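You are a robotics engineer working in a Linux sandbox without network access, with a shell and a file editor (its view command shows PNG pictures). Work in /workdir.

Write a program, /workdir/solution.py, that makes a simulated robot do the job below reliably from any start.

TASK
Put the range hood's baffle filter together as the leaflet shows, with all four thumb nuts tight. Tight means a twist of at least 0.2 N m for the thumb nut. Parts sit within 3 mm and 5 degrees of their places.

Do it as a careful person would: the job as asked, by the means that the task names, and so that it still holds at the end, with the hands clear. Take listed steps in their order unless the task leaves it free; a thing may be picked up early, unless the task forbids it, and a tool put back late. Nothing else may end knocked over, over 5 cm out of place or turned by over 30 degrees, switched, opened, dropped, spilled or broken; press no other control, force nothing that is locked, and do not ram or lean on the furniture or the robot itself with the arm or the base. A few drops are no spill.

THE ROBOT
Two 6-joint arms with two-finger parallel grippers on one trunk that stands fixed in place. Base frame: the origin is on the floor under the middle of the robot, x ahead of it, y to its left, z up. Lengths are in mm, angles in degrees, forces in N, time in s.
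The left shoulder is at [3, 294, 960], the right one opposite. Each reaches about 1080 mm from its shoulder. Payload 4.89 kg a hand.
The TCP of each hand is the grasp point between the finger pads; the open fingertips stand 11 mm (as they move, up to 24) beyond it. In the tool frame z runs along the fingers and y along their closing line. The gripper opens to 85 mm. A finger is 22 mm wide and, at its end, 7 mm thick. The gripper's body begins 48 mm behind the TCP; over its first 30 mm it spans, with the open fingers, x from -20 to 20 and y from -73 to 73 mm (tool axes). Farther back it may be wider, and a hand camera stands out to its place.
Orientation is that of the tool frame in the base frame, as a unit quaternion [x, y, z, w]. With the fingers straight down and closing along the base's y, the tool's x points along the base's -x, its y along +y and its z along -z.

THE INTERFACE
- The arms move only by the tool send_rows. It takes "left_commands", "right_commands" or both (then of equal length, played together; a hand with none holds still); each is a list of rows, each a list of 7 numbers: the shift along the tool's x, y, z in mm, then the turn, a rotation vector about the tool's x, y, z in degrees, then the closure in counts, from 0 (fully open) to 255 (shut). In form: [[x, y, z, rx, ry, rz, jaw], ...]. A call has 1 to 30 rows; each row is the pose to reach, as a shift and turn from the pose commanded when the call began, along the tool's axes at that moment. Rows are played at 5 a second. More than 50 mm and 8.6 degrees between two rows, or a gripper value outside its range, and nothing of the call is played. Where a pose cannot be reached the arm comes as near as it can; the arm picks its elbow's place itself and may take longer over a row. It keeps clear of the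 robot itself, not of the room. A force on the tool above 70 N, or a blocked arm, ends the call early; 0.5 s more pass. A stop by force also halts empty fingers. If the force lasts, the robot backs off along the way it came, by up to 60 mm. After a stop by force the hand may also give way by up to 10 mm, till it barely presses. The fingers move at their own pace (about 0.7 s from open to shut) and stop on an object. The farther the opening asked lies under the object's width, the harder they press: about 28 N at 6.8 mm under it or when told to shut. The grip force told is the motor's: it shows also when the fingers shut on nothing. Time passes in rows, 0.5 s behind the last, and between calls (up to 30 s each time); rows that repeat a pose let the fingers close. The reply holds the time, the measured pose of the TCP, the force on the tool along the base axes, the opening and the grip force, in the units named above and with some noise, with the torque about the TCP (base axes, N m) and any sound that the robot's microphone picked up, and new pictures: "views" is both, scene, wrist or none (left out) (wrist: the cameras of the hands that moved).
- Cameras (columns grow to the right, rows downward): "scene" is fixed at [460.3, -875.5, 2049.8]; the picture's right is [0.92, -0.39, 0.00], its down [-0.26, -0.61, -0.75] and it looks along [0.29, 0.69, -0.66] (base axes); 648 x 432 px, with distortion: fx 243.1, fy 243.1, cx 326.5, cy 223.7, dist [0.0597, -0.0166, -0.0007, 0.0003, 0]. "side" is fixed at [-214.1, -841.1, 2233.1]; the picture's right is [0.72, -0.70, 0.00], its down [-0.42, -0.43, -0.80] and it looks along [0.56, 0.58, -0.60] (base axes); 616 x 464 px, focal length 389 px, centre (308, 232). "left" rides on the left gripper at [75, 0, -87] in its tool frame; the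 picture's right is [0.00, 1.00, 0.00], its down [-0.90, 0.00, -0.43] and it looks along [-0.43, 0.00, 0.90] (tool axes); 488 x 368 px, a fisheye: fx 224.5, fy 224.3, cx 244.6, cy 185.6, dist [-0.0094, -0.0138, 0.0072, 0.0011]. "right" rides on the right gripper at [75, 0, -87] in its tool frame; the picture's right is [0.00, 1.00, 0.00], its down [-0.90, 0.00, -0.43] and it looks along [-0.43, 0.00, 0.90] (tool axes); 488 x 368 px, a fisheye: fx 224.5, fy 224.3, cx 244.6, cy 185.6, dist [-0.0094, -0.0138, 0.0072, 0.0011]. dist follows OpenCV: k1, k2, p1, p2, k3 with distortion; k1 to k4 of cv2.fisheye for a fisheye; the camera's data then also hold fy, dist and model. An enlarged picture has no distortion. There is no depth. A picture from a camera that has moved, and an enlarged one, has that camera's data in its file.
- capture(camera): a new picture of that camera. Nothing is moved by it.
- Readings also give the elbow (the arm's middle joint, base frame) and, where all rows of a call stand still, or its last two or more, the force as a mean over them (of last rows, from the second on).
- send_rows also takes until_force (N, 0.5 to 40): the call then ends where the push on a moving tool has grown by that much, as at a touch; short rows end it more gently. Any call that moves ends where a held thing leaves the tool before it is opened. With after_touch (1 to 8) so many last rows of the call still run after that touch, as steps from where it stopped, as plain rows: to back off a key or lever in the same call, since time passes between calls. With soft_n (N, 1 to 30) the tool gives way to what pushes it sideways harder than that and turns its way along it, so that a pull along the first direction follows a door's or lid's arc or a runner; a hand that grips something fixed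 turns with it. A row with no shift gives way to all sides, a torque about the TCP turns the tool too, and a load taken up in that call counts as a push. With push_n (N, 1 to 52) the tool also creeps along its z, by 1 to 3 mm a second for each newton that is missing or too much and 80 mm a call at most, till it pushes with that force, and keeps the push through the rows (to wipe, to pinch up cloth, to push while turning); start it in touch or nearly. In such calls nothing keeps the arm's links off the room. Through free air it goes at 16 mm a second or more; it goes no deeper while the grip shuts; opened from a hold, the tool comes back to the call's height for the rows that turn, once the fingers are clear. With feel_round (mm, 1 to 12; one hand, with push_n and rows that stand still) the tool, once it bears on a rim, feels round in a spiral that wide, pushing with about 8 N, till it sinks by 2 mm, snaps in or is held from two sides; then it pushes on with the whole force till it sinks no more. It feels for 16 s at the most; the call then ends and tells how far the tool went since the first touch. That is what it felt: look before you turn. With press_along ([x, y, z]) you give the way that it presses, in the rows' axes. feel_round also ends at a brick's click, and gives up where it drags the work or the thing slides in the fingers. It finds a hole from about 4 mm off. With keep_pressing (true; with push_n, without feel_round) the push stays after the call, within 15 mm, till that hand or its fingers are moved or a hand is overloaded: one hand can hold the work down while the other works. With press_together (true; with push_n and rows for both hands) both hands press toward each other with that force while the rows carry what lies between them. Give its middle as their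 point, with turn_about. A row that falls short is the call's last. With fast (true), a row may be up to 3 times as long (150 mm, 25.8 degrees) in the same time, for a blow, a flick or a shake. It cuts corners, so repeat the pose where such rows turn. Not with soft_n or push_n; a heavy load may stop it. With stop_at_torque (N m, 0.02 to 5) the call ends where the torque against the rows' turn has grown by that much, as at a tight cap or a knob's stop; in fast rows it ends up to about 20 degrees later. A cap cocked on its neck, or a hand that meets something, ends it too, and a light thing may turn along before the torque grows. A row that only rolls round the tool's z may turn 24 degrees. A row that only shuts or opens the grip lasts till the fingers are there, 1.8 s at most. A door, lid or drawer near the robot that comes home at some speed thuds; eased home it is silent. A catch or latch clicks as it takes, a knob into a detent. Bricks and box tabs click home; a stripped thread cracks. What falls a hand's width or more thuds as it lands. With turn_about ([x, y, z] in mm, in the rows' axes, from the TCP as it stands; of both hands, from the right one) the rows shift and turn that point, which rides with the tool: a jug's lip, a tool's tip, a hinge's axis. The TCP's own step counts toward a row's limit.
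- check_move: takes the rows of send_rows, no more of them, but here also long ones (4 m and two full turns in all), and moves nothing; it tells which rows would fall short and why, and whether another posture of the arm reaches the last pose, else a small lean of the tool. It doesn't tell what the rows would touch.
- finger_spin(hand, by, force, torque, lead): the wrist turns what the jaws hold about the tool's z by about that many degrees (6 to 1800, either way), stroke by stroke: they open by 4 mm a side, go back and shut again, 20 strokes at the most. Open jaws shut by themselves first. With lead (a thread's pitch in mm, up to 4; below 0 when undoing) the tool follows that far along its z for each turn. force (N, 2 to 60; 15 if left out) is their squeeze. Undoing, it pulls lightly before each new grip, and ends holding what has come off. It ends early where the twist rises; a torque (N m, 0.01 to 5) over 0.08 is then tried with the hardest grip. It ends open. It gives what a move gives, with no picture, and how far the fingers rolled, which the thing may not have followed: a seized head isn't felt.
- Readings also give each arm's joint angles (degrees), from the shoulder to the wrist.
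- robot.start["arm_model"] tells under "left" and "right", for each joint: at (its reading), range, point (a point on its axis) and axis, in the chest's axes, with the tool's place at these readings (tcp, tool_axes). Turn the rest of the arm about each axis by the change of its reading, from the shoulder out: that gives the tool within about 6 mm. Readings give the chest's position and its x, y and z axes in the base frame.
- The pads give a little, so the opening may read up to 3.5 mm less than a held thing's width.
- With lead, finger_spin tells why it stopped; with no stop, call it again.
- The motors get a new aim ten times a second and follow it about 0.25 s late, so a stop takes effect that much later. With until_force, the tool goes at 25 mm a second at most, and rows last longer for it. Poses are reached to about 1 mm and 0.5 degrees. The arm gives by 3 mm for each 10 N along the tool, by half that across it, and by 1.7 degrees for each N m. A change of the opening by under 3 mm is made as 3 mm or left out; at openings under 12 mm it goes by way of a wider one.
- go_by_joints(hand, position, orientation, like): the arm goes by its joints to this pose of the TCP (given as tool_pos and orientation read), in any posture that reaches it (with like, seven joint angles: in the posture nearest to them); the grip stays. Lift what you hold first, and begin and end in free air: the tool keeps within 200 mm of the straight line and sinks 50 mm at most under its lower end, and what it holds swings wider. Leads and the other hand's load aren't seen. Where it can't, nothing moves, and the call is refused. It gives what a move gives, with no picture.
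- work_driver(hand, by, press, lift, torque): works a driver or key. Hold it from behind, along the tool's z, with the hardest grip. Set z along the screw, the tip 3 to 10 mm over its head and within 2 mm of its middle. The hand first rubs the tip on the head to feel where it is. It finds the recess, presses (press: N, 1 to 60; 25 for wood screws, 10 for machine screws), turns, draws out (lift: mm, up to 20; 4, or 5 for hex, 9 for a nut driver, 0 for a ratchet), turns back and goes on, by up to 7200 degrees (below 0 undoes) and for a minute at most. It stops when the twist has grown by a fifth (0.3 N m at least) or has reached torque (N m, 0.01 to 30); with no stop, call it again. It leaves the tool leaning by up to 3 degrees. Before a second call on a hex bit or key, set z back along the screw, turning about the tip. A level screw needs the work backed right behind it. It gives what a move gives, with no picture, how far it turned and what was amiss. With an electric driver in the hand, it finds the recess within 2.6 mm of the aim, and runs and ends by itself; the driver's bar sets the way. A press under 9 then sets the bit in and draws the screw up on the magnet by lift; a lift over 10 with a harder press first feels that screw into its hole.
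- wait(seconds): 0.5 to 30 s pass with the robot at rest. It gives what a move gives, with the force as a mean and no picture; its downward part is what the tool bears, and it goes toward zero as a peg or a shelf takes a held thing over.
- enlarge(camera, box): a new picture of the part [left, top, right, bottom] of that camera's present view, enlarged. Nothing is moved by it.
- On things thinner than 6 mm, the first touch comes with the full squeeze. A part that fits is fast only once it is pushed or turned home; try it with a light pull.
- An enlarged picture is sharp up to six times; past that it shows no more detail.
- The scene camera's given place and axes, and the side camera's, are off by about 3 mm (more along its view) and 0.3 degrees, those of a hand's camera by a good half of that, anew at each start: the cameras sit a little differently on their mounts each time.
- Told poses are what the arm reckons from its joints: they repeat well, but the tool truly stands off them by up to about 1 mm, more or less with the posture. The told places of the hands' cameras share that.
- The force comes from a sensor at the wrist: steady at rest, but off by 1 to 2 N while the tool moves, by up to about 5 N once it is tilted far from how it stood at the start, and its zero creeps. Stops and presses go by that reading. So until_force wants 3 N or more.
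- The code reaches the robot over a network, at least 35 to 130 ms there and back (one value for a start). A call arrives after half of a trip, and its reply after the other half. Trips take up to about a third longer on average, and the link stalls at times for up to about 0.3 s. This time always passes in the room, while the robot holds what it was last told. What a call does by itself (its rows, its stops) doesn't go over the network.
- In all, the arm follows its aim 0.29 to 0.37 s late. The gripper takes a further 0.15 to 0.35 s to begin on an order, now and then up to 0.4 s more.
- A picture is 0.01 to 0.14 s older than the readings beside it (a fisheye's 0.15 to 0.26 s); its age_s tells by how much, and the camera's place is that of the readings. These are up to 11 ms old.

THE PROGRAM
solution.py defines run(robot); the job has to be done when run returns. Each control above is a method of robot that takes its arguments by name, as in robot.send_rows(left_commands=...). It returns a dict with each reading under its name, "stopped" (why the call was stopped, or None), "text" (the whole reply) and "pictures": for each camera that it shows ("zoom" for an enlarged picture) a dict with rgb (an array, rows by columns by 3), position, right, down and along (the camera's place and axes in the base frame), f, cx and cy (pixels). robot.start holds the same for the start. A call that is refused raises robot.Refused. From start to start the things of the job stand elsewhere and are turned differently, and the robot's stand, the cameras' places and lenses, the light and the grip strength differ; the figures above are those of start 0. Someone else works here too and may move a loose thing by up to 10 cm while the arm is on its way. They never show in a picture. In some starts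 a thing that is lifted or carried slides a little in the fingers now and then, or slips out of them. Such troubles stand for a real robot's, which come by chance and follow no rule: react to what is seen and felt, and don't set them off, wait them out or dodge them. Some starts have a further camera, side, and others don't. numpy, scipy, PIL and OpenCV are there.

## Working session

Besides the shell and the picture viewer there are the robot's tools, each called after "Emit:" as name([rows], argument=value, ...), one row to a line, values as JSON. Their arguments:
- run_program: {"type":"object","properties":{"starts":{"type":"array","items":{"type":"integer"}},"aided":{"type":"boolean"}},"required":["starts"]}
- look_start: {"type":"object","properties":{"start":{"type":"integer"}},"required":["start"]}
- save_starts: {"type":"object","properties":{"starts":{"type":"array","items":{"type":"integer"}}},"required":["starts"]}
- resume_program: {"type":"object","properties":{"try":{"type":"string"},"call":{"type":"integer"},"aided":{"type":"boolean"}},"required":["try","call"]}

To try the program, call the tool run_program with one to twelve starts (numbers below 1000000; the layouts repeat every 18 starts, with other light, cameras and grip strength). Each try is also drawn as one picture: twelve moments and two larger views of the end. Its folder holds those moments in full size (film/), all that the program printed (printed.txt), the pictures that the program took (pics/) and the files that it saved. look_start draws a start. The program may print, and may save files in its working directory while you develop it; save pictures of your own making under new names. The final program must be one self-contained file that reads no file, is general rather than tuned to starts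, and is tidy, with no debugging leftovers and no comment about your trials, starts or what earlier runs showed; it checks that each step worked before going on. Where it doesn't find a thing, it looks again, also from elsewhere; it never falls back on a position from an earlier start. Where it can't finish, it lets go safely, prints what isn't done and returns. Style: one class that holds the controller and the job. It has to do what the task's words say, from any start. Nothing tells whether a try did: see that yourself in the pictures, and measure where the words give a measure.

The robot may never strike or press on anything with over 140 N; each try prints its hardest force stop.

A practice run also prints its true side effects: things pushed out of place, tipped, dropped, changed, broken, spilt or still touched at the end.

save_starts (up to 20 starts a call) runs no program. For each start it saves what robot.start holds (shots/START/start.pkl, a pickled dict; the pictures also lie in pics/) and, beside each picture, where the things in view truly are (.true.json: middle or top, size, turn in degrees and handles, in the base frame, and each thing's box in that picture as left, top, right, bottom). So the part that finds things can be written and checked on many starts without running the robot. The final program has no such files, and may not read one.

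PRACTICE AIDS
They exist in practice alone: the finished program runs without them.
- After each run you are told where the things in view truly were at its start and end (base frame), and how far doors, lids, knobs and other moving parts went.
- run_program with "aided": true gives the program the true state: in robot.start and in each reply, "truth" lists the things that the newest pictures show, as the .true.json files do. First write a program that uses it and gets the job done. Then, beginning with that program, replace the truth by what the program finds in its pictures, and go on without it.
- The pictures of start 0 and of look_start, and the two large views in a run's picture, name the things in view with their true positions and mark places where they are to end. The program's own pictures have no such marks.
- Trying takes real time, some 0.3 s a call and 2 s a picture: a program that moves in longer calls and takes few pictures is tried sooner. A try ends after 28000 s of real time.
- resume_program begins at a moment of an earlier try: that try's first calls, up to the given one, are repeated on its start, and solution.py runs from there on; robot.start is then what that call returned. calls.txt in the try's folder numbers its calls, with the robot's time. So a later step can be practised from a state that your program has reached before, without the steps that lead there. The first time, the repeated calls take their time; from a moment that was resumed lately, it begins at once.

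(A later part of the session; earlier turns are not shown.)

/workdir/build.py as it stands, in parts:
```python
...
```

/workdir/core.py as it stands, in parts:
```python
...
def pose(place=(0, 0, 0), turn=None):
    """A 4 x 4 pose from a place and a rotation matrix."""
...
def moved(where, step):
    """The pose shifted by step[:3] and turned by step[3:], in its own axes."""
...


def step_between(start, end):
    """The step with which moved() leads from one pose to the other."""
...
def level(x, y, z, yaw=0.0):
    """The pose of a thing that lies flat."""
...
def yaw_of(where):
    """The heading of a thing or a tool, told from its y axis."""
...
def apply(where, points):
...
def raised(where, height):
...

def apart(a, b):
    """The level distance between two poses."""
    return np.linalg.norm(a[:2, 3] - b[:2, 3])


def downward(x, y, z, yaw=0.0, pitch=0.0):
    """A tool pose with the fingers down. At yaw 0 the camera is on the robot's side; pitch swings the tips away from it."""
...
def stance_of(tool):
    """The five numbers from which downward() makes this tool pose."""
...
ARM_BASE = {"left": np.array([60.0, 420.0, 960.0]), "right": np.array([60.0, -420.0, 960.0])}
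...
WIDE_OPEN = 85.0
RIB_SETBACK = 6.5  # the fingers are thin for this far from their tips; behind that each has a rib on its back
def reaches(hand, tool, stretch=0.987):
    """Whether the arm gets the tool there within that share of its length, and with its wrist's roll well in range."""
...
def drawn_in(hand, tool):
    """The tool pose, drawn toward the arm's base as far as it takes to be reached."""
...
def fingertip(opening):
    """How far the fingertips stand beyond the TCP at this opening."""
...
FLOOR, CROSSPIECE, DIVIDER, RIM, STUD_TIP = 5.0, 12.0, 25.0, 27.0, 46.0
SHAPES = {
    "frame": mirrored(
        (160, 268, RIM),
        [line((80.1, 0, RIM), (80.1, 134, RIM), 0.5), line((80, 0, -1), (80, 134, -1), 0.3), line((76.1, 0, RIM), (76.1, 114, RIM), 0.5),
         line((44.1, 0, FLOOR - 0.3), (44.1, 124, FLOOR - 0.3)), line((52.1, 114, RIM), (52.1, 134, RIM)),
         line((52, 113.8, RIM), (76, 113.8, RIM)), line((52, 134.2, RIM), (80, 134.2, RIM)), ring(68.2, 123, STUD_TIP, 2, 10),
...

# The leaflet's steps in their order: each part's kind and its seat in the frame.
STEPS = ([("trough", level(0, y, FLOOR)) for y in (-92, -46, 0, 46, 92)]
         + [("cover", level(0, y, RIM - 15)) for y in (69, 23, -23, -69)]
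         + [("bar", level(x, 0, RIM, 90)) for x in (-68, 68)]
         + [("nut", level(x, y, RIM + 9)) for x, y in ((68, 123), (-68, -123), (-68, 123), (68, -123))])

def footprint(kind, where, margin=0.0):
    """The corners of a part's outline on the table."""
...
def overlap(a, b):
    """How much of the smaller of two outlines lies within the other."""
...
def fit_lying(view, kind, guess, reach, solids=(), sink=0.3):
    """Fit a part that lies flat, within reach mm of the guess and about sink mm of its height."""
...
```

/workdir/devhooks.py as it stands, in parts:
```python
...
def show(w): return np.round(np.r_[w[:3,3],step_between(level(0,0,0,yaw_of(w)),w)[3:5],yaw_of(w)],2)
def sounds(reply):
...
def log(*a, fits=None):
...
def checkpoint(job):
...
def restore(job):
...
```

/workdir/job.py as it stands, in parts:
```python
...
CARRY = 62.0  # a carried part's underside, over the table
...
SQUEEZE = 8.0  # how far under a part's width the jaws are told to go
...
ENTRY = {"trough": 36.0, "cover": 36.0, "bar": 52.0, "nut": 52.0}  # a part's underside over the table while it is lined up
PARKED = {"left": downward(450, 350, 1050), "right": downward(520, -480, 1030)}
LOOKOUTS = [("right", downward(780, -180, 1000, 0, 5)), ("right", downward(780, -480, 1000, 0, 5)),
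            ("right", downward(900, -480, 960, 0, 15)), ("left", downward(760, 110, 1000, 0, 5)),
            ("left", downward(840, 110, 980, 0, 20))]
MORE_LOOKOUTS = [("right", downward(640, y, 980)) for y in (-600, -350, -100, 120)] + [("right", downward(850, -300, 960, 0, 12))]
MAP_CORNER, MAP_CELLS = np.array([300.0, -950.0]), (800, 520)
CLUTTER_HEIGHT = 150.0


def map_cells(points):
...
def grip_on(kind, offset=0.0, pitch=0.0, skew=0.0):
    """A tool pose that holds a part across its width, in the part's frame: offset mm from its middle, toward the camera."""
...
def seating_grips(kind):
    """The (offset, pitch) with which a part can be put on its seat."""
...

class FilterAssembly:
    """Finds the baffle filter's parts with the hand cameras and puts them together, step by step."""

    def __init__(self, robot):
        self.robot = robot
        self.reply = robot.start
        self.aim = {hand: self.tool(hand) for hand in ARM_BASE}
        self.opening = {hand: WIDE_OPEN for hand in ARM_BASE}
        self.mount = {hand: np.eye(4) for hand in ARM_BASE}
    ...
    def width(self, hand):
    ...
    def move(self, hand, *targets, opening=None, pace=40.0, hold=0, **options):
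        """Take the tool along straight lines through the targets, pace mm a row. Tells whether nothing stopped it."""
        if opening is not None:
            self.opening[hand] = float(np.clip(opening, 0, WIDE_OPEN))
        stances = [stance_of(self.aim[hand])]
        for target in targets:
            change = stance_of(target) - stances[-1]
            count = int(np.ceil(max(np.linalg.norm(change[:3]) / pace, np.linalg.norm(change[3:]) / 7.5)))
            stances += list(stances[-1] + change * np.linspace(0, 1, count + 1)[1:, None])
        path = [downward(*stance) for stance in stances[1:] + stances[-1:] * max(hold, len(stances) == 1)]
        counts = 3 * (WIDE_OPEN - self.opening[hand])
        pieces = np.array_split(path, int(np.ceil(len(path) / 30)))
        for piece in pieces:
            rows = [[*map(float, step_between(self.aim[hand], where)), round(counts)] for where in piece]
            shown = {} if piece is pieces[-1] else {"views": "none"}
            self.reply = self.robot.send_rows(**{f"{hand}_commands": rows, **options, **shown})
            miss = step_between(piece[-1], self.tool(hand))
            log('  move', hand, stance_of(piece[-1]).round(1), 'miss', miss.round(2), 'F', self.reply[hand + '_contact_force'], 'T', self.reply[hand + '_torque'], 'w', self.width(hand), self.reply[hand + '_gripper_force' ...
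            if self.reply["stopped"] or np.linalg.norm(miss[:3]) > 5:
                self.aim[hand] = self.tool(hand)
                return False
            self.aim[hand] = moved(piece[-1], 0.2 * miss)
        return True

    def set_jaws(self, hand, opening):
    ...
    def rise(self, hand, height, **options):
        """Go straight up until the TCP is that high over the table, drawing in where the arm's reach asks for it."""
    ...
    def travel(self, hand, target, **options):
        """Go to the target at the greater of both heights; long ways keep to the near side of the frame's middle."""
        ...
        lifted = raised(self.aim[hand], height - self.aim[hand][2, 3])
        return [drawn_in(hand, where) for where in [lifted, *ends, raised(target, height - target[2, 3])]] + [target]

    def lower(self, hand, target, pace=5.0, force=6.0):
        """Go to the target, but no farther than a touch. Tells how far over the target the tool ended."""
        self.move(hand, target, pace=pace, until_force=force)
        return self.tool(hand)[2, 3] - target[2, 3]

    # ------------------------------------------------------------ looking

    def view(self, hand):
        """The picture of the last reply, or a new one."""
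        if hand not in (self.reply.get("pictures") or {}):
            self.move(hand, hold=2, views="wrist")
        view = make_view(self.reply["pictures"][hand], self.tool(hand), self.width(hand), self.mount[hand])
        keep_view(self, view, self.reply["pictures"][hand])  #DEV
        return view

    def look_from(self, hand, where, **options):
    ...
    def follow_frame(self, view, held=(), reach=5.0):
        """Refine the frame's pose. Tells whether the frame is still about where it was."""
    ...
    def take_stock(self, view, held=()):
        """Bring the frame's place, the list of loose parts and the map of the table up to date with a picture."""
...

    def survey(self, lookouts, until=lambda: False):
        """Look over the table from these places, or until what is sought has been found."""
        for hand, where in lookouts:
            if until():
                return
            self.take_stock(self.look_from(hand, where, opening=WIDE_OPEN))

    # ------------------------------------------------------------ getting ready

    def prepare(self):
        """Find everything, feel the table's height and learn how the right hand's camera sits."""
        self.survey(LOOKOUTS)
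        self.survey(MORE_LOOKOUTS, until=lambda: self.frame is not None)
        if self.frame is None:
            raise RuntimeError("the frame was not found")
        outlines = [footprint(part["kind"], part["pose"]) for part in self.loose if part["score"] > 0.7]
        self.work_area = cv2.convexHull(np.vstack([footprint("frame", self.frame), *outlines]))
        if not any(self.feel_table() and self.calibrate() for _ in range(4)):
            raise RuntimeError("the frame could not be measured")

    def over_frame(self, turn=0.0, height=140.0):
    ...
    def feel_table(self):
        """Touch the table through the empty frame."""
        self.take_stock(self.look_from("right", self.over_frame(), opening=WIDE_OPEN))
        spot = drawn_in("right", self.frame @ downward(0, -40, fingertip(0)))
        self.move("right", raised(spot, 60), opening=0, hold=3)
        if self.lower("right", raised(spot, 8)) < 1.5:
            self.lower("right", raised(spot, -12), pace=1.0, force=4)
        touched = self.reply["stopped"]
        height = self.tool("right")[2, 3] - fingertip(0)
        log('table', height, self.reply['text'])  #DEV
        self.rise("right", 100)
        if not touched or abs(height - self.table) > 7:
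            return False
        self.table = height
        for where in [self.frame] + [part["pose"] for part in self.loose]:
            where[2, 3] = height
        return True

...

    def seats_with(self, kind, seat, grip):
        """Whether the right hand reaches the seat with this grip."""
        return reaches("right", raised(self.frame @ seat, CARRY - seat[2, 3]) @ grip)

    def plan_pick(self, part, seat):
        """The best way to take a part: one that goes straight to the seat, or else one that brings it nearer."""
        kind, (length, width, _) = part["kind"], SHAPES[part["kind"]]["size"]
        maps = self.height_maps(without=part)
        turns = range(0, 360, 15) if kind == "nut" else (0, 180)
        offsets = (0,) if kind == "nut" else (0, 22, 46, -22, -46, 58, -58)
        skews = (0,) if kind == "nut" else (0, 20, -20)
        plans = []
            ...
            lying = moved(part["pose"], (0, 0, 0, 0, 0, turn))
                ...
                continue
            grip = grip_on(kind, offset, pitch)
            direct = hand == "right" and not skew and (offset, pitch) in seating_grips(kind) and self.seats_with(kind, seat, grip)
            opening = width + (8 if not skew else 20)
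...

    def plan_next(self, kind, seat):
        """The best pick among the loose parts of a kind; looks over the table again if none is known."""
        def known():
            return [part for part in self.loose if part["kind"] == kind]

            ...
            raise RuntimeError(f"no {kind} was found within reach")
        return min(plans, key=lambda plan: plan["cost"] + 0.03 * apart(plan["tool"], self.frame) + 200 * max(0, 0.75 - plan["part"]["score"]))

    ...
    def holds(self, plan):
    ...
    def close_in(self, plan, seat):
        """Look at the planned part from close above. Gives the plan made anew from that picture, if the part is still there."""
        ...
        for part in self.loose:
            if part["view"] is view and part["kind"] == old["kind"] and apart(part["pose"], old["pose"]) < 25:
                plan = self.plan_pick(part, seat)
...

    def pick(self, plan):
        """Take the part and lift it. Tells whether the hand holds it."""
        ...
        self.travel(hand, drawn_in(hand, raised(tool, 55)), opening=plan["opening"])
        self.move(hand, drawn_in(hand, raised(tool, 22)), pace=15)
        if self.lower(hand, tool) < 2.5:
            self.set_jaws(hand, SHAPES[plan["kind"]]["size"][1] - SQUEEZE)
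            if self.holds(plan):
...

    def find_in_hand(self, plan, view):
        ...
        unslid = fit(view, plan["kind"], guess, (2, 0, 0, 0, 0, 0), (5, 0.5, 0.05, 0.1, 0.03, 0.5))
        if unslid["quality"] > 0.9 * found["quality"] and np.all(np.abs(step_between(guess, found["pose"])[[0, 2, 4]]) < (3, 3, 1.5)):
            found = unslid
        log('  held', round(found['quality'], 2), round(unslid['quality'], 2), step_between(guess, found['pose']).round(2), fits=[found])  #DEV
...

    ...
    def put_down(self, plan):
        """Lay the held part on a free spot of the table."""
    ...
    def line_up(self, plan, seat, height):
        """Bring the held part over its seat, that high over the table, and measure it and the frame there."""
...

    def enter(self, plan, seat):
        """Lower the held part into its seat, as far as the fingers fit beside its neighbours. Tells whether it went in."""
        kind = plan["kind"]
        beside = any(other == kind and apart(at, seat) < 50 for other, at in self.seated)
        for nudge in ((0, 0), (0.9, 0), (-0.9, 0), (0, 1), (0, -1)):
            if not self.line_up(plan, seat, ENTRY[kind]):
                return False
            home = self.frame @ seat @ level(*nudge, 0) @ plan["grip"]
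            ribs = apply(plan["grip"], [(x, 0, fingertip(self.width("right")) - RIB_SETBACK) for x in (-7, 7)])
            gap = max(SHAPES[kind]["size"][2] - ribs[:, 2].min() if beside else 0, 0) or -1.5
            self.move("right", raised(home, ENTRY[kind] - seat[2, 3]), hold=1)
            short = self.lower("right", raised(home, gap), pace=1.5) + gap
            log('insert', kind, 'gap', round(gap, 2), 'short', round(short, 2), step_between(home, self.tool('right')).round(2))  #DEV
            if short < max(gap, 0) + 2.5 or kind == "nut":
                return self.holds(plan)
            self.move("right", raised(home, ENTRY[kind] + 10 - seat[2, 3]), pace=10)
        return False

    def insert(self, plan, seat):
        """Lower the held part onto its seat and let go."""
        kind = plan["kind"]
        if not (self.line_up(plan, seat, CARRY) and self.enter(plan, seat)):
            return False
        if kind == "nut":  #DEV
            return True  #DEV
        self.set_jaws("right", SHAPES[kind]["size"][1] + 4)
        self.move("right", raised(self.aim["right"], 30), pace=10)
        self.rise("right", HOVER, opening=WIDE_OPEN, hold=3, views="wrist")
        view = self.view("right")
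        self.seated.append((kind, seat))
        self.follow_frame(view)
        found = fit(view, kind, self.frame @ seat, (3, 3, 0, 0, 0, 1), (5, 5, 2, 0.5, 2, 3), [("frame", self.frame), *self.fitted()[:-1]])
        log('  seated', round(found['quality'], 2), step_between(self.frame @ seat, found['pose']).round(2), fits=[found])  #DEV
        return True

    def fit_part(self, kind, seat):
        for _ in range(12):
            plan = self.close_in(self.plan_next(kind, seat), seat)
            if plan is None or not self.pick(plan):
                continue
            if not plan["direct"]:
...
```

Emit:
resume_program(try="010_start4", call=190, aided=true)

```text
start 4: the program ran to its end; ended at 620 s after 46 calls; force stops 0; side effects: none; picture: runs/016_start4/film.png
truly, at the start (base frame, mm): filter frame middle [863.0, -177.0, 763.0], turned -90.0 degrees; grease trough middle [905.0, 155.0, 747.0], turned 117.0 degrees; grease trough middle [695.0, 59.0, 747.0], turned -87.0 degrees; grease trough middle [691.0, 137.0, 747.0], turned -80.0 degrees; grease trough middle [890.0, -5.0, 747.0], turned -88.0 degrees; grease trough middle [970.0, 69.0, 747.0], turned -91.0 degrees; baffle cover middle [716.0, -374.0, 747.0], turned -95.0 degrees; baffle cover middle [708.0, -456.0, 747.0], turned -84.0 degrees; baffle cover middle [886.0, -381.0, 747.0], turned -88.0 degrees; baffle cover middle [909.0, -459.0, 747.0], turned -84.0 degrees; clamp bar middle [748.0, -129.0, 744.0], turned -91.0 degrees; clamp bar middle [666.0, -176.0, 744.0], turned 92.0 degrees; thumb nut middle [1050.0, -478.0, 748.0], turned 41.0 degrees; thumb nut middle [933.0, -586.0, 748.0], turned 132.0 degrees; thumb nut middle [802.0, -577.0, 748.0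], turned 117.0 degrees; thumb nut middle [634.0, -518.0, 748.0], turned -150.0 degrees
truly, at the end (base frame, mm): filter frame middle [799.0, -187.0, 763.0], turned -74.0 degrees; grease trough middle [787.0, -143.0, 752.0], turned 106.0 degrees; grease trough middle [826.0, -275.0, 752.0], turned -73.0 degrees; grease trough middle [813.0, -231.0, 752.0], turned -74.0 degrees; grease trough middle [800.0, -187.0, 752.0], turned -73.0 degrees; grease trough middle [774.0, -98.0, 752.0], turned -74.0 degrees; baffle cover middle [806.0, -209.0, 759.0], turned -74.0 degrees; baffle cover middle [819.0, -253.0, 759.0], turned -74.0 degrees; baffle cover middle [781.0, -121.0, 760.0], turned -74.0 degrees; baffle cover middle [794.0, -165.0, 759.0], turned -74.0 degrees; clamp bar middle [734.0, -207.0, 771.0], turned -74.0 degrees; clamp bar middle [865.0, -169.0, 771.0], turned -74.0 degrees; thumb nut middle [1050.0, -478.0, 748.0], turned 41.0 degrees; thumb nut middle [933.0, -586.0, 748.0], turned 132.0 degrees; thumb nut middle [802.0, -577.0, 748.0], turned 117.0 degrees; thumb nut middle [830.0, -50.0, 787.0], turned -116.0 degrees
```

```bash
cd /workdir; cut -c1-600 runs/016_start4/log.txt | grep -v "^ view\|^ seen"
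```

```text
 move right [ 842.2 -177.3 879.5 0.2 0. ] miss [-0.16 0.2 0.3 -0.11 -0.34 -0.1 ] F [0.2, -1.0, 0.7] T [0.16, 0.03, -0.01] w 85.3 0.1 None 467.7 
 frame 0.55 [-0.6 0.38 0.06 0.03 -0.03 -0.06]
 move right [ 793.5 -131.1 832.2 90.2 0. ] miss [-0.15 0.28 0.34 0.08 -0.08 0.19] F [-0.5, -0.4, 1.3] T [0.08, -0.08, 0.0] w 21.5 0.2 None 471.4 
 move right [ 793.5 -131.1 792.2 90.2 0. ] miss [-0.15 -0.52 0.04 0.08 -0.08 0.19] F [-0.7, -0.4, 1.1] T [0.06, -0.1, 0.0] w 21.5 0.1 None 474.9 
short -0.04399999999998272
 move right [ 793.6 -131.1 792.2 90.2 0. ] miss [-0.12 -0.41 0.04 -0.08 0.42 0.15] F [-0.5, -1.1, 1.2] T [0.1, -0.08, 0.01] w 15.9 31.4 None 476.7 
 move right [ 776.7 -139.3 792.2 93.2 0. ] miss [-0.96 -2.17 -1.16 0.74 -0.22 -0.21] F [7.0, 1.3, 0.5] T [0.19, -0.12, 0.04] w 15.9 31.2 None 478.8 
 move right [ 760.1 -147.5 792.2 96.2 0. ] miss [-0.53 -1.79 -1.46 0.18 -0.31 -0.46] F [6.1, 3.0, 1.2] T [-0.03, -0.2, 0.09] w 15.9 31.5 None 480.8 
 move right [ 743.7 -155.9 792.2 99.2 0. ] miss [-0.2 -1.08 -0.76 0.16 0.01 -0.47] F [6.7, 1.5, 1.1] T [0.37, -0.08, 0.03] w 15.9 31.8 None 482.9 
 move right [ 727.5 -164.3 792.2 102.2 0. ] miss [-0.46 -1.27 -0.66 0.18 -0.14 -0.15] F [7.2, 2.2, 1.0] T [0.17, -0.18, 0.18] w 15.9 31.1 None 484.9 
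 move right [ 727.7 -164.2 792.4 102.2 0. ] miss [ 0.06 1.74 0.88 -0.5 0.14 -0.12] F [-0.3, -0.6, 0.3] T [0.1, -0.05, 0.0] w 22.3 0.1 None 486.8 
 move right [ 727.3 -164.3 832.2 102.2 0. ] miss [ 0.07 1.29 0.6 -0.5 0.11 -0.1 ] F [-0.5, -0.5, 0.2] T [0.08, -0.09, 0.0] w 22.3 0.1 None 488.2 
 move right [ 783.6 -194.9 879.5 12.2 0. ] miss [ 0.9 -0.7 0.8 -0.04 0.34 0.14] F [-0.8, 0.2, 0.2] T [-0.03, -0.13, 0.01] w 85.3 0.0 None 492.5 
 frame 0.59 [ 3.19 2.27 0.12 0.02 -0.05 0.29]
 move right [ 633.6 -519.5 864.5 0. 0. ] miss [ 1.53 0.25 -0.3 0.23 0. 0.01] F [-0.2, -0.2, 0.6] T [0.04, -0.05, 0.01] w 85.3 0.1 None 496.2 
pick right nut (0, 0, 0, 0) True 0.0 [ 633.35 -518.27 739.5 0. 0. -0.03]
 move right [ 633.3 -518.3 821.6 -0. 0. ] miss [ 1.75 0.57 -0.76 0.23 -0. -0.03] F [0.5, -0.5, 1.1] T [0.08, 0.05, 0.01] w 34.8 0.1 None 498.8 
 move right [ 633.3 -518.3 788.6 -0. 0. ] miss [ 1.15 0.27 -0.06 0.23 -0. -0.03] F [-0.1, -0.5, 0.7] T [0.08, -0.02, 0.01] w 34.8 0.0 None 500.1 
 move right [ 633.3 -518.3 766.6 -0. 0. ] miss [ 1.05 0.27 0.04 0.23 -0. -0.03] F [-0.7, -0.3, 1.8] T [0.05, -0.11, 0.01] w 34.8 0.1 None 501.7 
 move right [ 633.1 -518.2 766.6 -0. 0. ] miss [ 0.94 0.12 0.03 -0.34 -0.23 -0.02] F [-1.1, -0.5, 1.0] T [0.07, -0.18, 0.02] w 26.7 38.3 None 504.2 
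 move right [ 632.9 -518.2 828.6 -0. 0. ] miss [ 0.25 0.09 -0.26 -0.34 -0.18 -0.02] F [-0.7, -1.1, -0.2] T [0.17, -0.11, -0.02] w 26.7 38.0 None 505.8 
 move right [846.1 -57.2 828.6 92.5 0. ] miss [ 0.81 -1.19 0.34 -0.08 -0.24 0.21] F [-1.1, -0.4, 0.2] T [0.07, -0.17, 0.0] w 26.7 38.2 None 510.9 
held 0.6274191042240642 [ 1.25 0.39 -0.05 -0.01 0.02 0. ]
 frame 0.69 [-2.24 -0.69 -0.05 0.01 -0.05 -0.08]
 move right [844.7 -59.7 818.7 92.4 0. ] miss [ 1.06 -1.38 0.79 -0.08 -0.22 0.13] F [-0.8, -0.8, 1.2] T [0.12, -0.12, 0.01] w 26.7 37.8 None 512.4 
held 0.625512483987492 [ 0.59 -0.01 -0.04 0. 0.02 0. ]
 frame free 0.72 [ 0.1 0.2 -0.1 0. -0.03 0.08]
 frame 0.72 [ 0.01 0.16 -0.05 0. -0. 0. ]
 move right [845. -59.9 826.5 92.4 0.1] miss [ 0.85 -1.21 0.23 -0.08 -0.18 0.11] F [-0.9, -0.7, -0.6] T [0.11, -0.13, 0.0] w 26.7 38.5 None 513.4 
 move right [844.6 -59.3 816.7 92.4 0. ] miss [ 1.1 -0.83 0.62 -0.16 0.04 0.14] F [-0.4, -1.0, 1.0] T [0.13, -0.07, 0.0] w 26.7 37.9 None 514.5 
 move right [844.6 -59.3 802.7 92.4 0. ] miss [ 0.09 -0.77 -5.68 -0.25 0.28 0.14] F [-1.3, -1.1, 0.4] T [0.29, -0.19, 0.01] w 26.7 38.0 stopped in row 9 (right hand): TOUCH 516.8 
OFF (0.8, 0) short 5.6751648692633125
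 move right [845.4 -59.4 816.4 92.3 -0.2] miss [ 0.02 -0.3 -1. 0.32 0.09 0. ] F [-0.6, -0.1, 0.1] T [0.04, -0.08, 0.0] w 26.7 37.8 None 517.6 
 move right [844.6 -58.8 816.7 92.4 0. ] miss [ 0.37 -0.18 -0.68 0.01 -0.28 0.14] F [0.4, -0.8, 0.3] T [0.13, 0.06, 0.0] w 26.7 37.8 None 518.7 
 move right [844.6 -58.8 802.7 92.4 0. ] miss [ 0.46 0.02 -5.78 -0.07 -0.37 0.14] F [-0.6, -0.8, 1.6] T [0.13, -0.1, 0.02] w 26.7 38.1 stopped in row 10 (right hand): TOUCH 521.3 
OFF (1.3, 0) short 5.775164869263335
 move right [844.6 -59.3 816.5 92.3 0.4] miss [-0.1 -0.1 -1.1 0.49 0.25 -0. ] F [0.2, -0.4, 0.3] T [0.07, 0.03, -0.01] w 26.7 38.3 None 522.2 
 move right [844.7 -61.4 816.7 92.4 0. ] miss [ 0.18 -0.28 -0.18 0.16 0.37 -0.35] F [-0.4, -0.3, 1.0] T [0.05, -0.06, 0.0] w 26.7 38.4 None 523.2 
 move right [844.7 -61.4 802.7 92.4 0. ] miss [ 0.16 -0.18 -9.98 0.16 0.37 -0.35] F [-0.1, -0.4, 1.4] T [0.07, -0.04, 0.0] w 26.7 38.2 stopped in row 9 (right hand): TOUCH 525.6 
OFF (-1.3, 0) short 9.97516486926338
 move right [844.9 -61.6 820.7 92.8 -0.3] miss [-0.44 0.78 0.4 0.15 0. 0. ] F [-0.6, -0.8, 0.4] T [0.13, -0.08, -0.01] w 26.7 38.0 None 526.4 
 move right [843.4 -60.2 816.7 92.4 0. ] miss [-0.19 -0.15 0.32 -0.07 -0.37 0.22] F [-0.2, -1.2, 0.6] T [0.18, -0.02, 0.01] w 26.7 38.3 None 527.5 
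 move right [843.4 -60.2 802.7 92.4 0. ] miss [-0.46 -0.86 -7.87 -0.07 -0.37 0.22] F [-1.9, -0.8, 1.2] T [0.19, -0.14, -0.01] w 26.7 38.3 stopped in row 10 (right hand): TOUCH 529.9 
OFF (0, 1.3) short 7.875164869263358
 move right [844.2 -59.7 818.6 92.2 0.4] miss [ 0.45 1.32 -0.6 -0.07 -0. 0. ] F [0.2, -0.2, 0.3] T [0.05, 0.01, -0.01] w 26.7 38.4 None 530.8 
 move right [844.6 -58.3 816.7 92.4 0. ] miss [-0.26 0.57 -0.07 -0.24 0.12 0.14] F [-0.3, -0.5, 0.7] T [0.08, -0.07, 0.0] w 26.7 38.1 None 531.8 
 move right [844.6 -58.3 802.7 92.4 0. ] miss [-0.17 0.48 -8.68 -0.24 0.12 0.14] F [-0.3, -1.5, 1.6] T [0.15, -0.03, 0.01] w 26.7 37.9 stopped in row 10 (right hand): TOUCH 534.4 
OFF (1.8, 0) short 8.675164869263313
 move right [844.1 -58.2 819.4 92.3 -0.1] miss [ 0.1 0.1 0.7 0.24 0.17 -0. ] F [-1.0, -0.4, -0.1] T [0.05, -0.13, -0.01] w 26.7 38.2 None 535.4 
 move right [842.6 -58.2 816.7 92.4 0. ] miss [ 0.09 -0.32 -0.18 0.24 0.29 -0.35] F [-0.7, -0.8, 1.2] T [0.13, -0.1, 0.01] w 26.7 38.4 None 536.5 
 move right [842.6 -58.2 802.7 92.4 0. ] miss [ 0.09 -0.52 -8.18 0.24 0.29 -0.35] F [0.2, -1.1, 0.6] T [0.13, 0.0, 0.01] w 26.7 38.2 stopped in row 10 (right hand): TOUCH 539.1 
OFF (2, 2) short 8.175164869263313
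FEEL [832. -54. 807.8 92.8 -0.1] nutz 41.16 clock: 556.5 | right_tool_pos: [832.0, -54.0, 807.8] | right_contact_force: [1.9, -10.2, 7.6] | right_mean force: [-0.22, -0.61, 7.95] | right_torque: [-0.09, -0.03, 0.01] | right_gripper_width: 26.7 | right_gripper_force: 38.2 | right_joint angles: [16.4, 60.6, 0.0, 47.0, 107.7, 90.2, -76.3] | right joints allow a turn about the tool's z of: [250.0, -90.0] | the right tool went since the first touch: [-11.0, 4.6, -0.7]
 move right [831.1 -50.3 807.8 -87.2 0.2] miss [ 0.21 0.46 0.29 0.09 -0.08 -0.57] F [3.7, -8.7, 4.2] T [0.12, -0.11, 0.02] w 26.7 38.3 None 562.8 
TURN [831.5 -50.1 807.5 -86.7 0.2] nutz 40.86 clock: 562.8 | right_tool_pos: [831.5, -50.1, 807.5] | right_contact_force: [3.7, -8.7, 4.2] | right_torque: [0.12, -0.11, 0.02] | right_gripper_width: 26.7 | right_gripper_force: 38.3 | right_joint angles: [16.7, 61.0, 0.0, 46.3, 107.1, 90.2, 103.4] | right joints allow a turn about the tool's z of: [70.0, -270.0]
 move right [831.5 -50.1 813.5 -86.7 0.2] miss [ 1.41 -1.32 6.29 0.09 -0. -0. ] F [0.4, -4.9, 1.2] T [0.13, -0.09, 0.02] w 26.7 37.4 stopped in row 8 (right hand): TOUCH 564.8 
PULL [830.1 -48.8 807.2 -86.7 0.2] nutz 40.56 clock: 564.8 | right_tool_pos: [830.1, -48.8, 807.2] | right_contact_force: [0.4, -4.9, 1.2] | right_torque: [0.13, -0.09, 0.02] | right_gripper_width: 26.7 | right_gripper_force: 37.4 | right_joint angles: [16.8, 60.9, 0.0, 46.5, 107.2, 90.1, 103.5] | right joints allow a turn about the tool's z of: [70.0, -270.0] | stopped in row 8 (right hand): TOUCH
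 move right [830.1 -48.8 807.2 -86.7 0.2] miss [ 1.84 -0.59 -0.51 0.25 0.17 -0. ] F [0.0, -0.5, 0.3] T [0.09, -0.02, 0.01] w 39.7 0.0 None 566.5 
 move right [831.6 -52.2 807.3 80. 0. ] miss [-1.56 1.06 0.1 -0.26 -0.22 -0.02] F [-0.7, -0.8, 0.7] T [0.11, -0.11, 0.01] w 39.7 0.0 None 571.8 
BACK [830.8 -50.5 807.2 80. 0.2] nutz 40.56 clock: 571.8 | right_tool_pos: [830.8, -50.5, 807.2] | right_contact_force: [-0.7, -0.8, 0.7] | right_torque: [0.11, -0.11, 0.01] | right_gripper_width: 39.7 | right_gripper_force: 0.0 | right_joint angles: [16.5, 60.8, 0.0, 46.7, 107.3, 89.7, -63.5] | right joints allow a turn about the tool's z of: [230.0, -110.0]
SPIN [830.1 -50.5 806.1 39.6 -0. ] nutz 39.46 clock: 601.3 | right_tool_pos: [830.1, -50.5, 806.1] | right_contact_force: [-0.4, -0.4, 0.1] | right_mean force: [-0.61, -0.4, 0.15] | right_torque: [0.08, -0.06, 0.01] | right_gripper_width: 39.1 | right_gripper_force: 0.1 | right_joint angles: [16.3, 60.8, 0.0, 46.9, 107.3, 89.1, -23.2] | fingers rolled: 400.0 | strokes: 4
SPIN [830.1 -50.5 805.7 19.3 -0.3] nutz 39.06 clock: 620.0 | right_tool_pos: [830.1, -50.5, 805.7] | right_contact_force: [0.2, -0.4, 0.4] | right_mean force: [0.13, -0.41, 0.25] | right_torque: [0.06, 0.03, 0.0] | right_gripper_width: 39.1 | right_gripper_force: 0.0 | right_joint angles: [16.3, 60.8, 0.0, 46.9, 107.3, 88.9, -3.1] | fingers rolled: 200.0 | strokes: 3
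```

```bash
cd /workdir && cp job.py old/job_v1.py && cp core.py old/core_v1.py && python3 - <<'E'
s=open('core.py').read()
s=s.replace('''[("nut", level(x, y, RIM + 9)) for''','''[("nut", level(x, y, RIM + 9, 75)) for''')
s=s.replace("# The leaflet's steps in their order: each part's kind and its seat in the frame.","# The leaflet's steps in their order: each part's kind and its seat in the frame. A nut's yaw is where the hand begins to turn it.")
s=s.replace('''def apart(a, b):''','''def swung(where, pivot, angle):
    """The pose turned about the upright through a point."""
    foot = np.array([*pivot[:2], 0])
    return level(*foot, angle) @ pose(-foot) @ where


def apart(a, b):''')
open('core.py','w').write(s)

s=open('job.py').read()
s=s.replace('''PARKED = {''','''TOP_SPOT = {"trough": (-30, 0, 1.8), "cover": (-22, 0, 15), "bar": (-46, 0, 9), "nut": (0, 0, 15)}  # where a seated part is felt
NUDGES = ((0, 0), (0.9, 0), (-0.9, 0), (0, 1), (0, -1))  # shifts with which a part that catches is tried again
THREAD_PITCH, THREAD_START, TIGHT = 1.0, 6.0, 0.35  # the thread begins that far over the nut's seat; the twist is in N m
PARKED = {''')
s=s.replace('''            self.aim[hand] = moved(piece[-1], 0.2 * miss)
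''','''            loaded = np.linalg.norm(self.reply[f"{hand}_contact_force"]) > 3.5
            self.aim[hand] = moved(piece[-1], (0 if loaded else 0.3) * miss)
''')
s=s.replace('''    # ------------------------------------------------------------ looking
''','''    def feel(self, spot):
        """Touch down with shut fingers. Tells how far over the spot they met something, 10 mm under it at the most."""
        tool = spot @ downward(0, 0, fingertip(0))
        self.travel("right", raised(tool, max(14, self.table + STUD_TIP + 10 - spot[2, 3])), opening=0, hold=3)
        excess = self.lower("right", raised(tool, 8)) + 8
        if excess < 9.5:
            excess = self.lower("right", raised(tool, -10), pace=1.0, force=5) - 10
        log('feel', round(excess, 2))  #DEV
        self.rise("right", 100)
        return excess

    # ------------------------------------------------------------ looking
''')
a=s.index('        spot = drawn_in("right", self.frame @ downward(0, -40'); b=s.index('        for where in [self.frame] + [part')
s=s[:a]+'''        excess = self.feel(self.frame @ level(0, -40, 0))
        if abs(excess) > 7:
            return False
        self.table += excess
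'''+s[b:].replace("where[2, 3] = height","where[2, 3] = self.table",1)
s=s.replace('''    # ------------------------------------------------------------ getting ready
''','''    def find_frame(self):
        """Look for the frame where it was, and then all over the table."""
        for hand, where in [("right", self.over_frame()), *LOOKOUTS, *MORE_LOOKOUTS]:
            view = self.look_from(hand, where, opening=WIDE_OPEN)
            self.take_stock(view)
            if self.follow_frame(view, reach=10):
                return
        raise RuntimeError("the frame was not found again")

    # ------------------------------------------------------------ getting ready
''')
s=s.replace('''    def seats_with(self, kind, seat, grip):
        """Whether the right hand reaches the seat with this grip."""
        return reaches("right", raised(self.frame @ seat, CARRY - seat[2, 3]) @ grip)

''','')
s=s.replace("self.seats_with(kind, seat, grip)","seats_with(self.frame, seat, grip)")
s=s.replace('''class FilterAssembly:''','''def seats_with(frame, seat, grip, stretch=0.987):
    """Whether the right hand reaches a seat of the frame with this grip."""
    return reaches("right", raised(frame @ seat, CARRY - seat[2, 3]) @ grip, stretch)


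class FilterAssembly:''')
s=s.replace('''return [part for part in self.loose if part["kind"] == kind]''','''return [part for part in self.loose if part["kind"] == kind and part["score"] > SURE]''')
s=s.replace(''' + 200 * max(0, 0.75 - plan["part"]["score"]))''',')')
s=s.replace('''part["kind"] == old["kind"] and apart(part["pose"], old["pose"]) < 25:''','''part["kind"] == old["kind"] and part["score"] > SURE and apart(part["pose"], old["pose"]) < 25:''')
s=s.replace('''for part in self.loose if part["score"] > 0.7]''','''for part in self.loose if part["score"] > SURE]''')
s=s.replace("CLUTTER_HEIGHT = 150.0\n","CLUTTER_HEIGHT = 150.0\nSURE = 0.7  # the outline score from which a find counts as one of the filter's parts\n")
s=s.replace('''        self.move(hand, drawn_in(hand, raised(tool, 22)), pace=15)
        if self.lower(hand, tool) < 2.5:
''','''        self.move(hand, drawn_in(hand, raised(tool, 22)), pace=15, hold=2, views="wrist")
        if self.still_there(plan) and self.lower(hand, tool) < 2.5:
''')
s=s.replace('''    def pick(self, plan):''','''    def still_there(self, plan):
        """Whether the part lies under the fingers as planned."""
        lying = plan["part"]["pose"]
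        found = fit_lying(self.view(plan["hand"]), plan["kind"], lying, 4, sink=1)
        log('  under', round(found['quality'], 2), step_between(lying, found['pose']).round(2), fits=[found])  #DEV
        return found["quality"] > 0.3 and abs(step_between(lying, found["pose"])[1]) < 3.5

    def pick(self, plan):''')
s=s.replace('''        if unslid["quality"] > 0.9 * found["quality"] and np.all(np.abs(step_between(guess, found["pose"])[[0, 2, 4]]) < (3, 3, 1.5)):
''','''        slight = np.all(np.abs(step_between(guess, found["pose"])[[0, 2, 4]]) < (3, 3, 8 if plan["kind"] == "nut" else 1.5))
        if unslid["quality"] > (0.9 if slight else 1.0) * found["quality"]:
''')
a=s.index('    def enter(self, plan, seat):')
s=s[:a]+'''    def enter(self, plan, seat):
        """Lower the held part into its seat, as far as the fingers fit beside its neighbours. Tells whether it went in."""
        kind = plan["kind"]
        beside = any(other == kind and apart(at, seat) < 50 for other, at in self.seated)
        for nudge in NUDGES:
            if not self.line_up(plan, seat, ENTRY[kind]):
                return False
            home = self.frame @ seat @ level(*nudge, 0) @ plan["grip"]
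            ribs = apply(plan["grip"], [(x, 0, fingertip(self.width("right")) - RIB_SETBACK) for x in (-7, 7)])
            gap = max(SHAPES[kind]["size"][2] - ribs[:, 2].min(), 0) if beside else 0
            self.move("right", raised(home, ENTRY[kind] - seat[2, 3]), hold=1)
            short = self.lower("right", raised(home, gap or -1.5), pace=1.5) + (gap or -1.5)
            log('insert', kind, nudge, 'gap', round(gap, 2), 'short', round(short, 2), step_between(home, self.tool('right')).round(2))  #DEV
            if short < THREAD_START + 1.6 and self.start_thread(plan) if kind == "nut" else short < gap + 2.5:
                return self.holds(plan)
            self.move("right", raised(self.aim["right"], ENTRY[kind] + 8 - seat[2, 3] - short), pace=10)
        return False

    def start_thread(self, plan):
        """Give the held nut half a turn under a light push. Tells whether it then holds against a light pull."""
        axis = (self.aim["right"] @ np.linalg.inv(plan["grip"]))[:3, 3]
        self.move("right", *(swung(self.aim["right"], axis, -angle) for angle in range(29, 175, 29)), push_n=5)
        height = self.tool("right")[2, 3]
        return self.lower("right", raised(self.aim["right"], 7), pace=0.6, force=4) is not None and self.tool("right")[2, 3] < height + 3

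    def tighten(self, start):
        """Spin a nut down from this tool pose. Tells whether the twist rose to TIGHT."""
        for _ in range(6):
            self.move("right", raised(start, self.aim["right"][2, 3] - start[2, 3]))
            self.reply = self.robot.finger_spin(hand="right", by=1800, lead=THREAD_PITCH, torque=TIGHT)
            self.aim["right"], self.opening["right"] = self.tool("right"), self.width("right")
            log('spin', stance_of(self.aim['right']).round(1), [l for l in self.reply['text'].split('\\n') if re.match('clock|fingers|strokes|stopped|right_contact|right_gripper_w', l)], sounds(self.reply))  #DEV
            if self.reply["stopped"]:
                return "torque asked" in self.reply["stopped"]
        return False

    def insert(self, plan, seat):
        """Put the held part on its seat and let go. Tells whether it is then felt at the right height."""
        kind = plan["kind"]
        if not (self.line_up(plan, seat, CARRY) and self.enter(plan, seat)):
            return False
        place = (self.tool("right") @ np.linalg.inv(plan["grip"]))[:3, 3]
        self.set_jaws("right", SHAPES[kind]["size"][1] + (12 if kind == "nut" else 4))
        fast = kind != "nut" or self.tighten(level(*place, yaw_of(self.frame @ seat)) @ grip_on(kind))
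        self.move("right", raised(self.aim["right"], 32), pace=10)
        return abs(self.feel(self.frame @ seat @ pose(TOP_SPOT[kind]))) < 2.2 and fast

    def pull_frame(self, kind):
        """Pull the frame by its near bar, no farther than the hand needs to reach all seats of this kind."""
        grip = grip_on(kind, *seating_grips(kind)[0])
        way = (ARM_BASE["right"] - self.frame[:3, 3]) * (1, 1, 0)
        goals = []
        for distance, turn in itertools.product(range(8, 160, 4), range(-8, 21, 2)):
            goal = pose(way / np.linalg.norm(way) * distance) @ self.frame @ level(0, 0, 0, turn)
            if all(seats_with(goal, seat, grip, 0.975) for other, seat in STEPS if other == kind):
                bumps = sum(overlap(footprint("frame", goal, 20), footprint(part["kind"], part["pose"])) for part in self.loose)
                goals.append((distance + 1.5 * abs(turn) + 200 * bumps, distance, turn, goal))
        _, _, turn, goal = min(goals)
        handle = NEAR_BAR @ grip_on("bar", -46 if turn > 5 else 0)
        log('pull', min(goals)[:3], show(goal))  #DEV
        self.travel("right", raised(self.frame @ handle, 40), opening=22)
        if self.lower("right", self.frame @ handle, pace=3) < 2.5:
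            self.set_jaws("right", SHAPES["bar"]["size"][1] - SQUEEZE)
            if self.move("right", goal @ handle, pace=3, until_force=25):
                self.frame = goal
            self.set_jaws("right", 22)
        self.move("right", raised(self.aim["right"], 40), pace=10)

    def bring_within_reach(self, kind, seat):
        for _ in range(4):
            if len(self.seated) < 10 or seats_with(self.frame, seat, grip_on(kind, *seating_grips(kind)[0]), 0.984):
                return
            self.find_frame()
            self.pull_frame(kind)
            self.find_frame()
        raise RuntimeError("the frame could not be brought within reach")

    def fit_part(self, kind, seat):
        for _ in range(14):
            self.bring_within_reach(kind, seat)
            plan = self.close_in(self.plan_next(kind, seat), seat)
            if plan is None or not self.pick(plan):
                continue
            if not plan["direct"]:
                self.put_down(plan)
            elif self.insert(plan, seat):
                self.seated.append((kind, seat))
                return
            else:
                log('TROUBLE')  #DEV
                if self.holds(plan):
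                    self.put_down(plan)
                self.find_frame()
        raise RuntimeError(f"a {kind} could not be seated")

    def assemble(self):
        if not restore(self):  #DEV
          self.prepare()
        for kind, seat in STEPS[len(self.seated):]:
            checkpoint(self)  #DEV
            self.fit_part(kind, seat)
        checkpoint(self)  #DEV
        for kind, seat in STEPS[11:]:
            self.find_frame()
            start = self.frame @ seat @ grip_on(kind)
            self.travel("right", raised(start, 30), opening=40)
            self.lower("right", raised(start, 2))
            self.tighten(start)
            self.move("right", raised(self.aim["right"], 32), pace=10)
        self.find_frame()


def run(robot):
    job = FilterAssembly(robot)
    try:
        job.assemble()
    except RuntimeError as trouble:
        print(f"Not finished: {trouble}.")
'''
s=s.replace("NEAR_BAR @","STEPS[9][1] @")
s=s.replace('''        return self.lower("right", raised(self.aim["right"], 7), pace=0.6, force=4) is not None and self.tool("right")[2, 3] < height + 3''','''        self.move("right", raised(self.aim["right"], 7), pace=0.6, until_force=4)
        return self.tool("right")[2, 3] < height + 3''')
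open('job.py','w').write(s)
E
python3 build.py dev; grep -h CHECKPOINT runs/010_start*/log.txt | grep "POINT 0\|POINT 11" | cut -c1-900
```

```text
CHECKPOINT 0 clock 70.0 [('bar', 620, -184, 0.99), ('cover', 784, -561, 0.99), ('cover', 693, -426, 0.98), ('nut', 643, -546, 0.94), ('nut', 709, -485, 0.9), ('nut', 950, -513, 0.94), ('nut', 956, -596, 0.93), ('nut', 785, -717, 0.53), ('nut', 880, -715, 0.46), ('trough', 709, 63, 1.0), ('trough', 718, 153, 0.99), ('trough', 697, -2, 0.97), ('trough', 882, 6, 1.0), ('trough', 856, 136, 0.99), ('cover', 886, -426, 0.98), ('bar', 700, -175, 0.98), ('cover', 737, -363, 0.93)]
CHECKPOINT 11 clock 454.3 [('nut', 644, -547, 0.97), ('nut', 710, -484, 0.95), ('nut', 955, -595, 0.92), ('nut', 949, -513, 0.9), ('nut', 782, -718, 0.63), ('nut', 876, -718, 0.44)]
CHECKPOINT 0 clock 67.9 [('nut', 636, -431, 0.8), ('nut', 730, -563, 0.9), ('bar', 606, -233, 0.84), ('cover', 951, -507, 1.0), ('cover', 900, -383, 1.0), ('nut', 855, -585, 0.94), ('nut', 1066, -564, 0.84), ('nut', 791, -712, 0.5), ('nut', 882, -710, 0.5), ('trough', 741, 179, 0.97), ('trough', 893, -9, 0.98), ('trough', 960, 120, 0.97), ('trough', 712, -365, 1.0), ('trough', 688, -8, 0.97), ('bar', 657, -190, 0.96), ('trough', 739, 79, 0.96), ('cover', 756, -478, 0.89)]
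CHECKPOINT 11 clock 464.3 [('nut', 633, -436, 0.97), ('nut', 729, -567, 1.0), ('nut', 852, -589, 0.98), ('nut', 1068, -566, 0.95), ('nut', 886, -713, 0.65), ('nut', 778, -722, 0.39)]
CHECKPOINT 0 clock 68.7 [('bar', 666, -177, 0.95), ('cover', 716, -375, 0.98), ('cover', 708, -457, 0.98), ('nut', 635, -518, 0.94), ('cover', 909, -459, 0.99), ('nut', 803, -578, 0.95), ('nut', 934, -586, 0.94), ('nut', 1051, -477, 0.89), ('nut', 788, -717, 0.56), ('nut', 882, -715, 0.54), ('trough', 688, 134, 0.97), ('trough', 692, 56, 0.96), ('trough', 949, 68, 0.98), ('trough', 890, 146, 0.97), ('cover', 887, -380, 0.99), ('bar', 748, -129, 0.95), ('trough', 891, -4, 0.94)]
CHECKPOINT 11 clock 463.8 [('nut', 788, -717, 0.56), ('nut', 933, -586, 0.99), ('nut', 1049, -478, 0.94), ('nut', 882, -711, 0.53), ('nut', 803, -577, 0.92), ('nut', 634, -519, 1.0)]
```

```bash
cd /workdir && sed -i 's/^SURE = 0.7 /SURE = 0.75 /' job.py && python3 build.py dev /workdir/runs/010_start4/state11.pkl
```

```text
(no output)
```

Emit:
resume_program(try="010_start4", call=190, aided=true)

```text
start 4: the program ran to its end; ended at 1367 s after 134 calls; force stops 0; side effects: none; picture: runs/017_start4/film.png
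truly, at the start (base frame, mm): filter frame middle [863.0, -177.0, 763.0], turned -90.0 degrees; grease trough middle [905.0, 155.0, 747.0], turned 117.0 degrees; grease trough middle [695.0, 59.0, 747.0], turned -87.0 degrees; grease trough middle [691.0, 137.0, 747.0], turned -80.0 degrees; grease trough middle [890.0, -5.0, 747.0], turned -88.0 degrees; grease trough middle [970.0, 69.0, 747.0], turned -91.0 degrees; baffle cover middle [716.0, -374.0, 747.0], turned -95.0 degrees; baffle cover middle [708.0, -456.0, 747.0], turned -84.0 degrees; baffle cover middle [886.0, -381.0, 747.0], turned -88.0 degrees; baffle cover middle [909.0, -459.0, 747.0], turned -84.0 degrees; clamp bar middle [748.0, -129.0, 744.0], turned -91.0 degrees; clamp bar middle [666.0, -176.0, 744.0], turned 92.0 degrees; thumb nut middle [1050.0, -478.0, 748.0], turned 41.0 degrees; thumb nut middle [933.0, -586.0, 748.0], turned 132.0 degrees; thumb nut middle [802.0, -577.0, 748.0], turned 117.0 degrees; thumb nut middle [634.0, -518.0, 748.0], turned -150.0 degrees
truly, at the end (base frame, mm): filter frame middle [841.0, -185.0, 763.0], turned -77.0 degrees; grease trough middle [832.0, -140.0, 752.0], turned 103.0 degrees; grease trough middle [861.0, -275.0, 752.0], turned -77.0 degrees; grease trough middle [851.0, -231.0, 752.0], turned -77.0 degrees; grease trough middle [841.0, -185.0, 752.0], turned -77.0 degrees; grease trough middle [822.0, -95.0, 752.0], turned -77.0 degrees; baffle cover middle [847.0, -207.0, 759.0], turned -77.0 degrees; baffle cover middle [856.0, -252.0, 759.0], turned -77.0 degrees; baffle cover middle [827.0, -118.0, 759.0], turned -78.0 degrees; baffle cover middle [837.0, -162.0, 759.0], turned -77.0 degrees; clamp bar middle [774.0, -201.0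, 771.0], turned -77.0 degrees; clamp bar middle [908.0, -171.0, 771.0], turned -78.0 degrees; thumb nut middle [935.0, -289.0, 783.0], turned 94.0 degrees; thumb nut middle [748.0, -81.0, 783.0], turned -173.0 degrees; thumb nut middle [880.0, -50.0, 783.0], turned 161.0 degrees; thumb nut middle [802.0, -319.0, 783.0], turned -86.0 degrees
```

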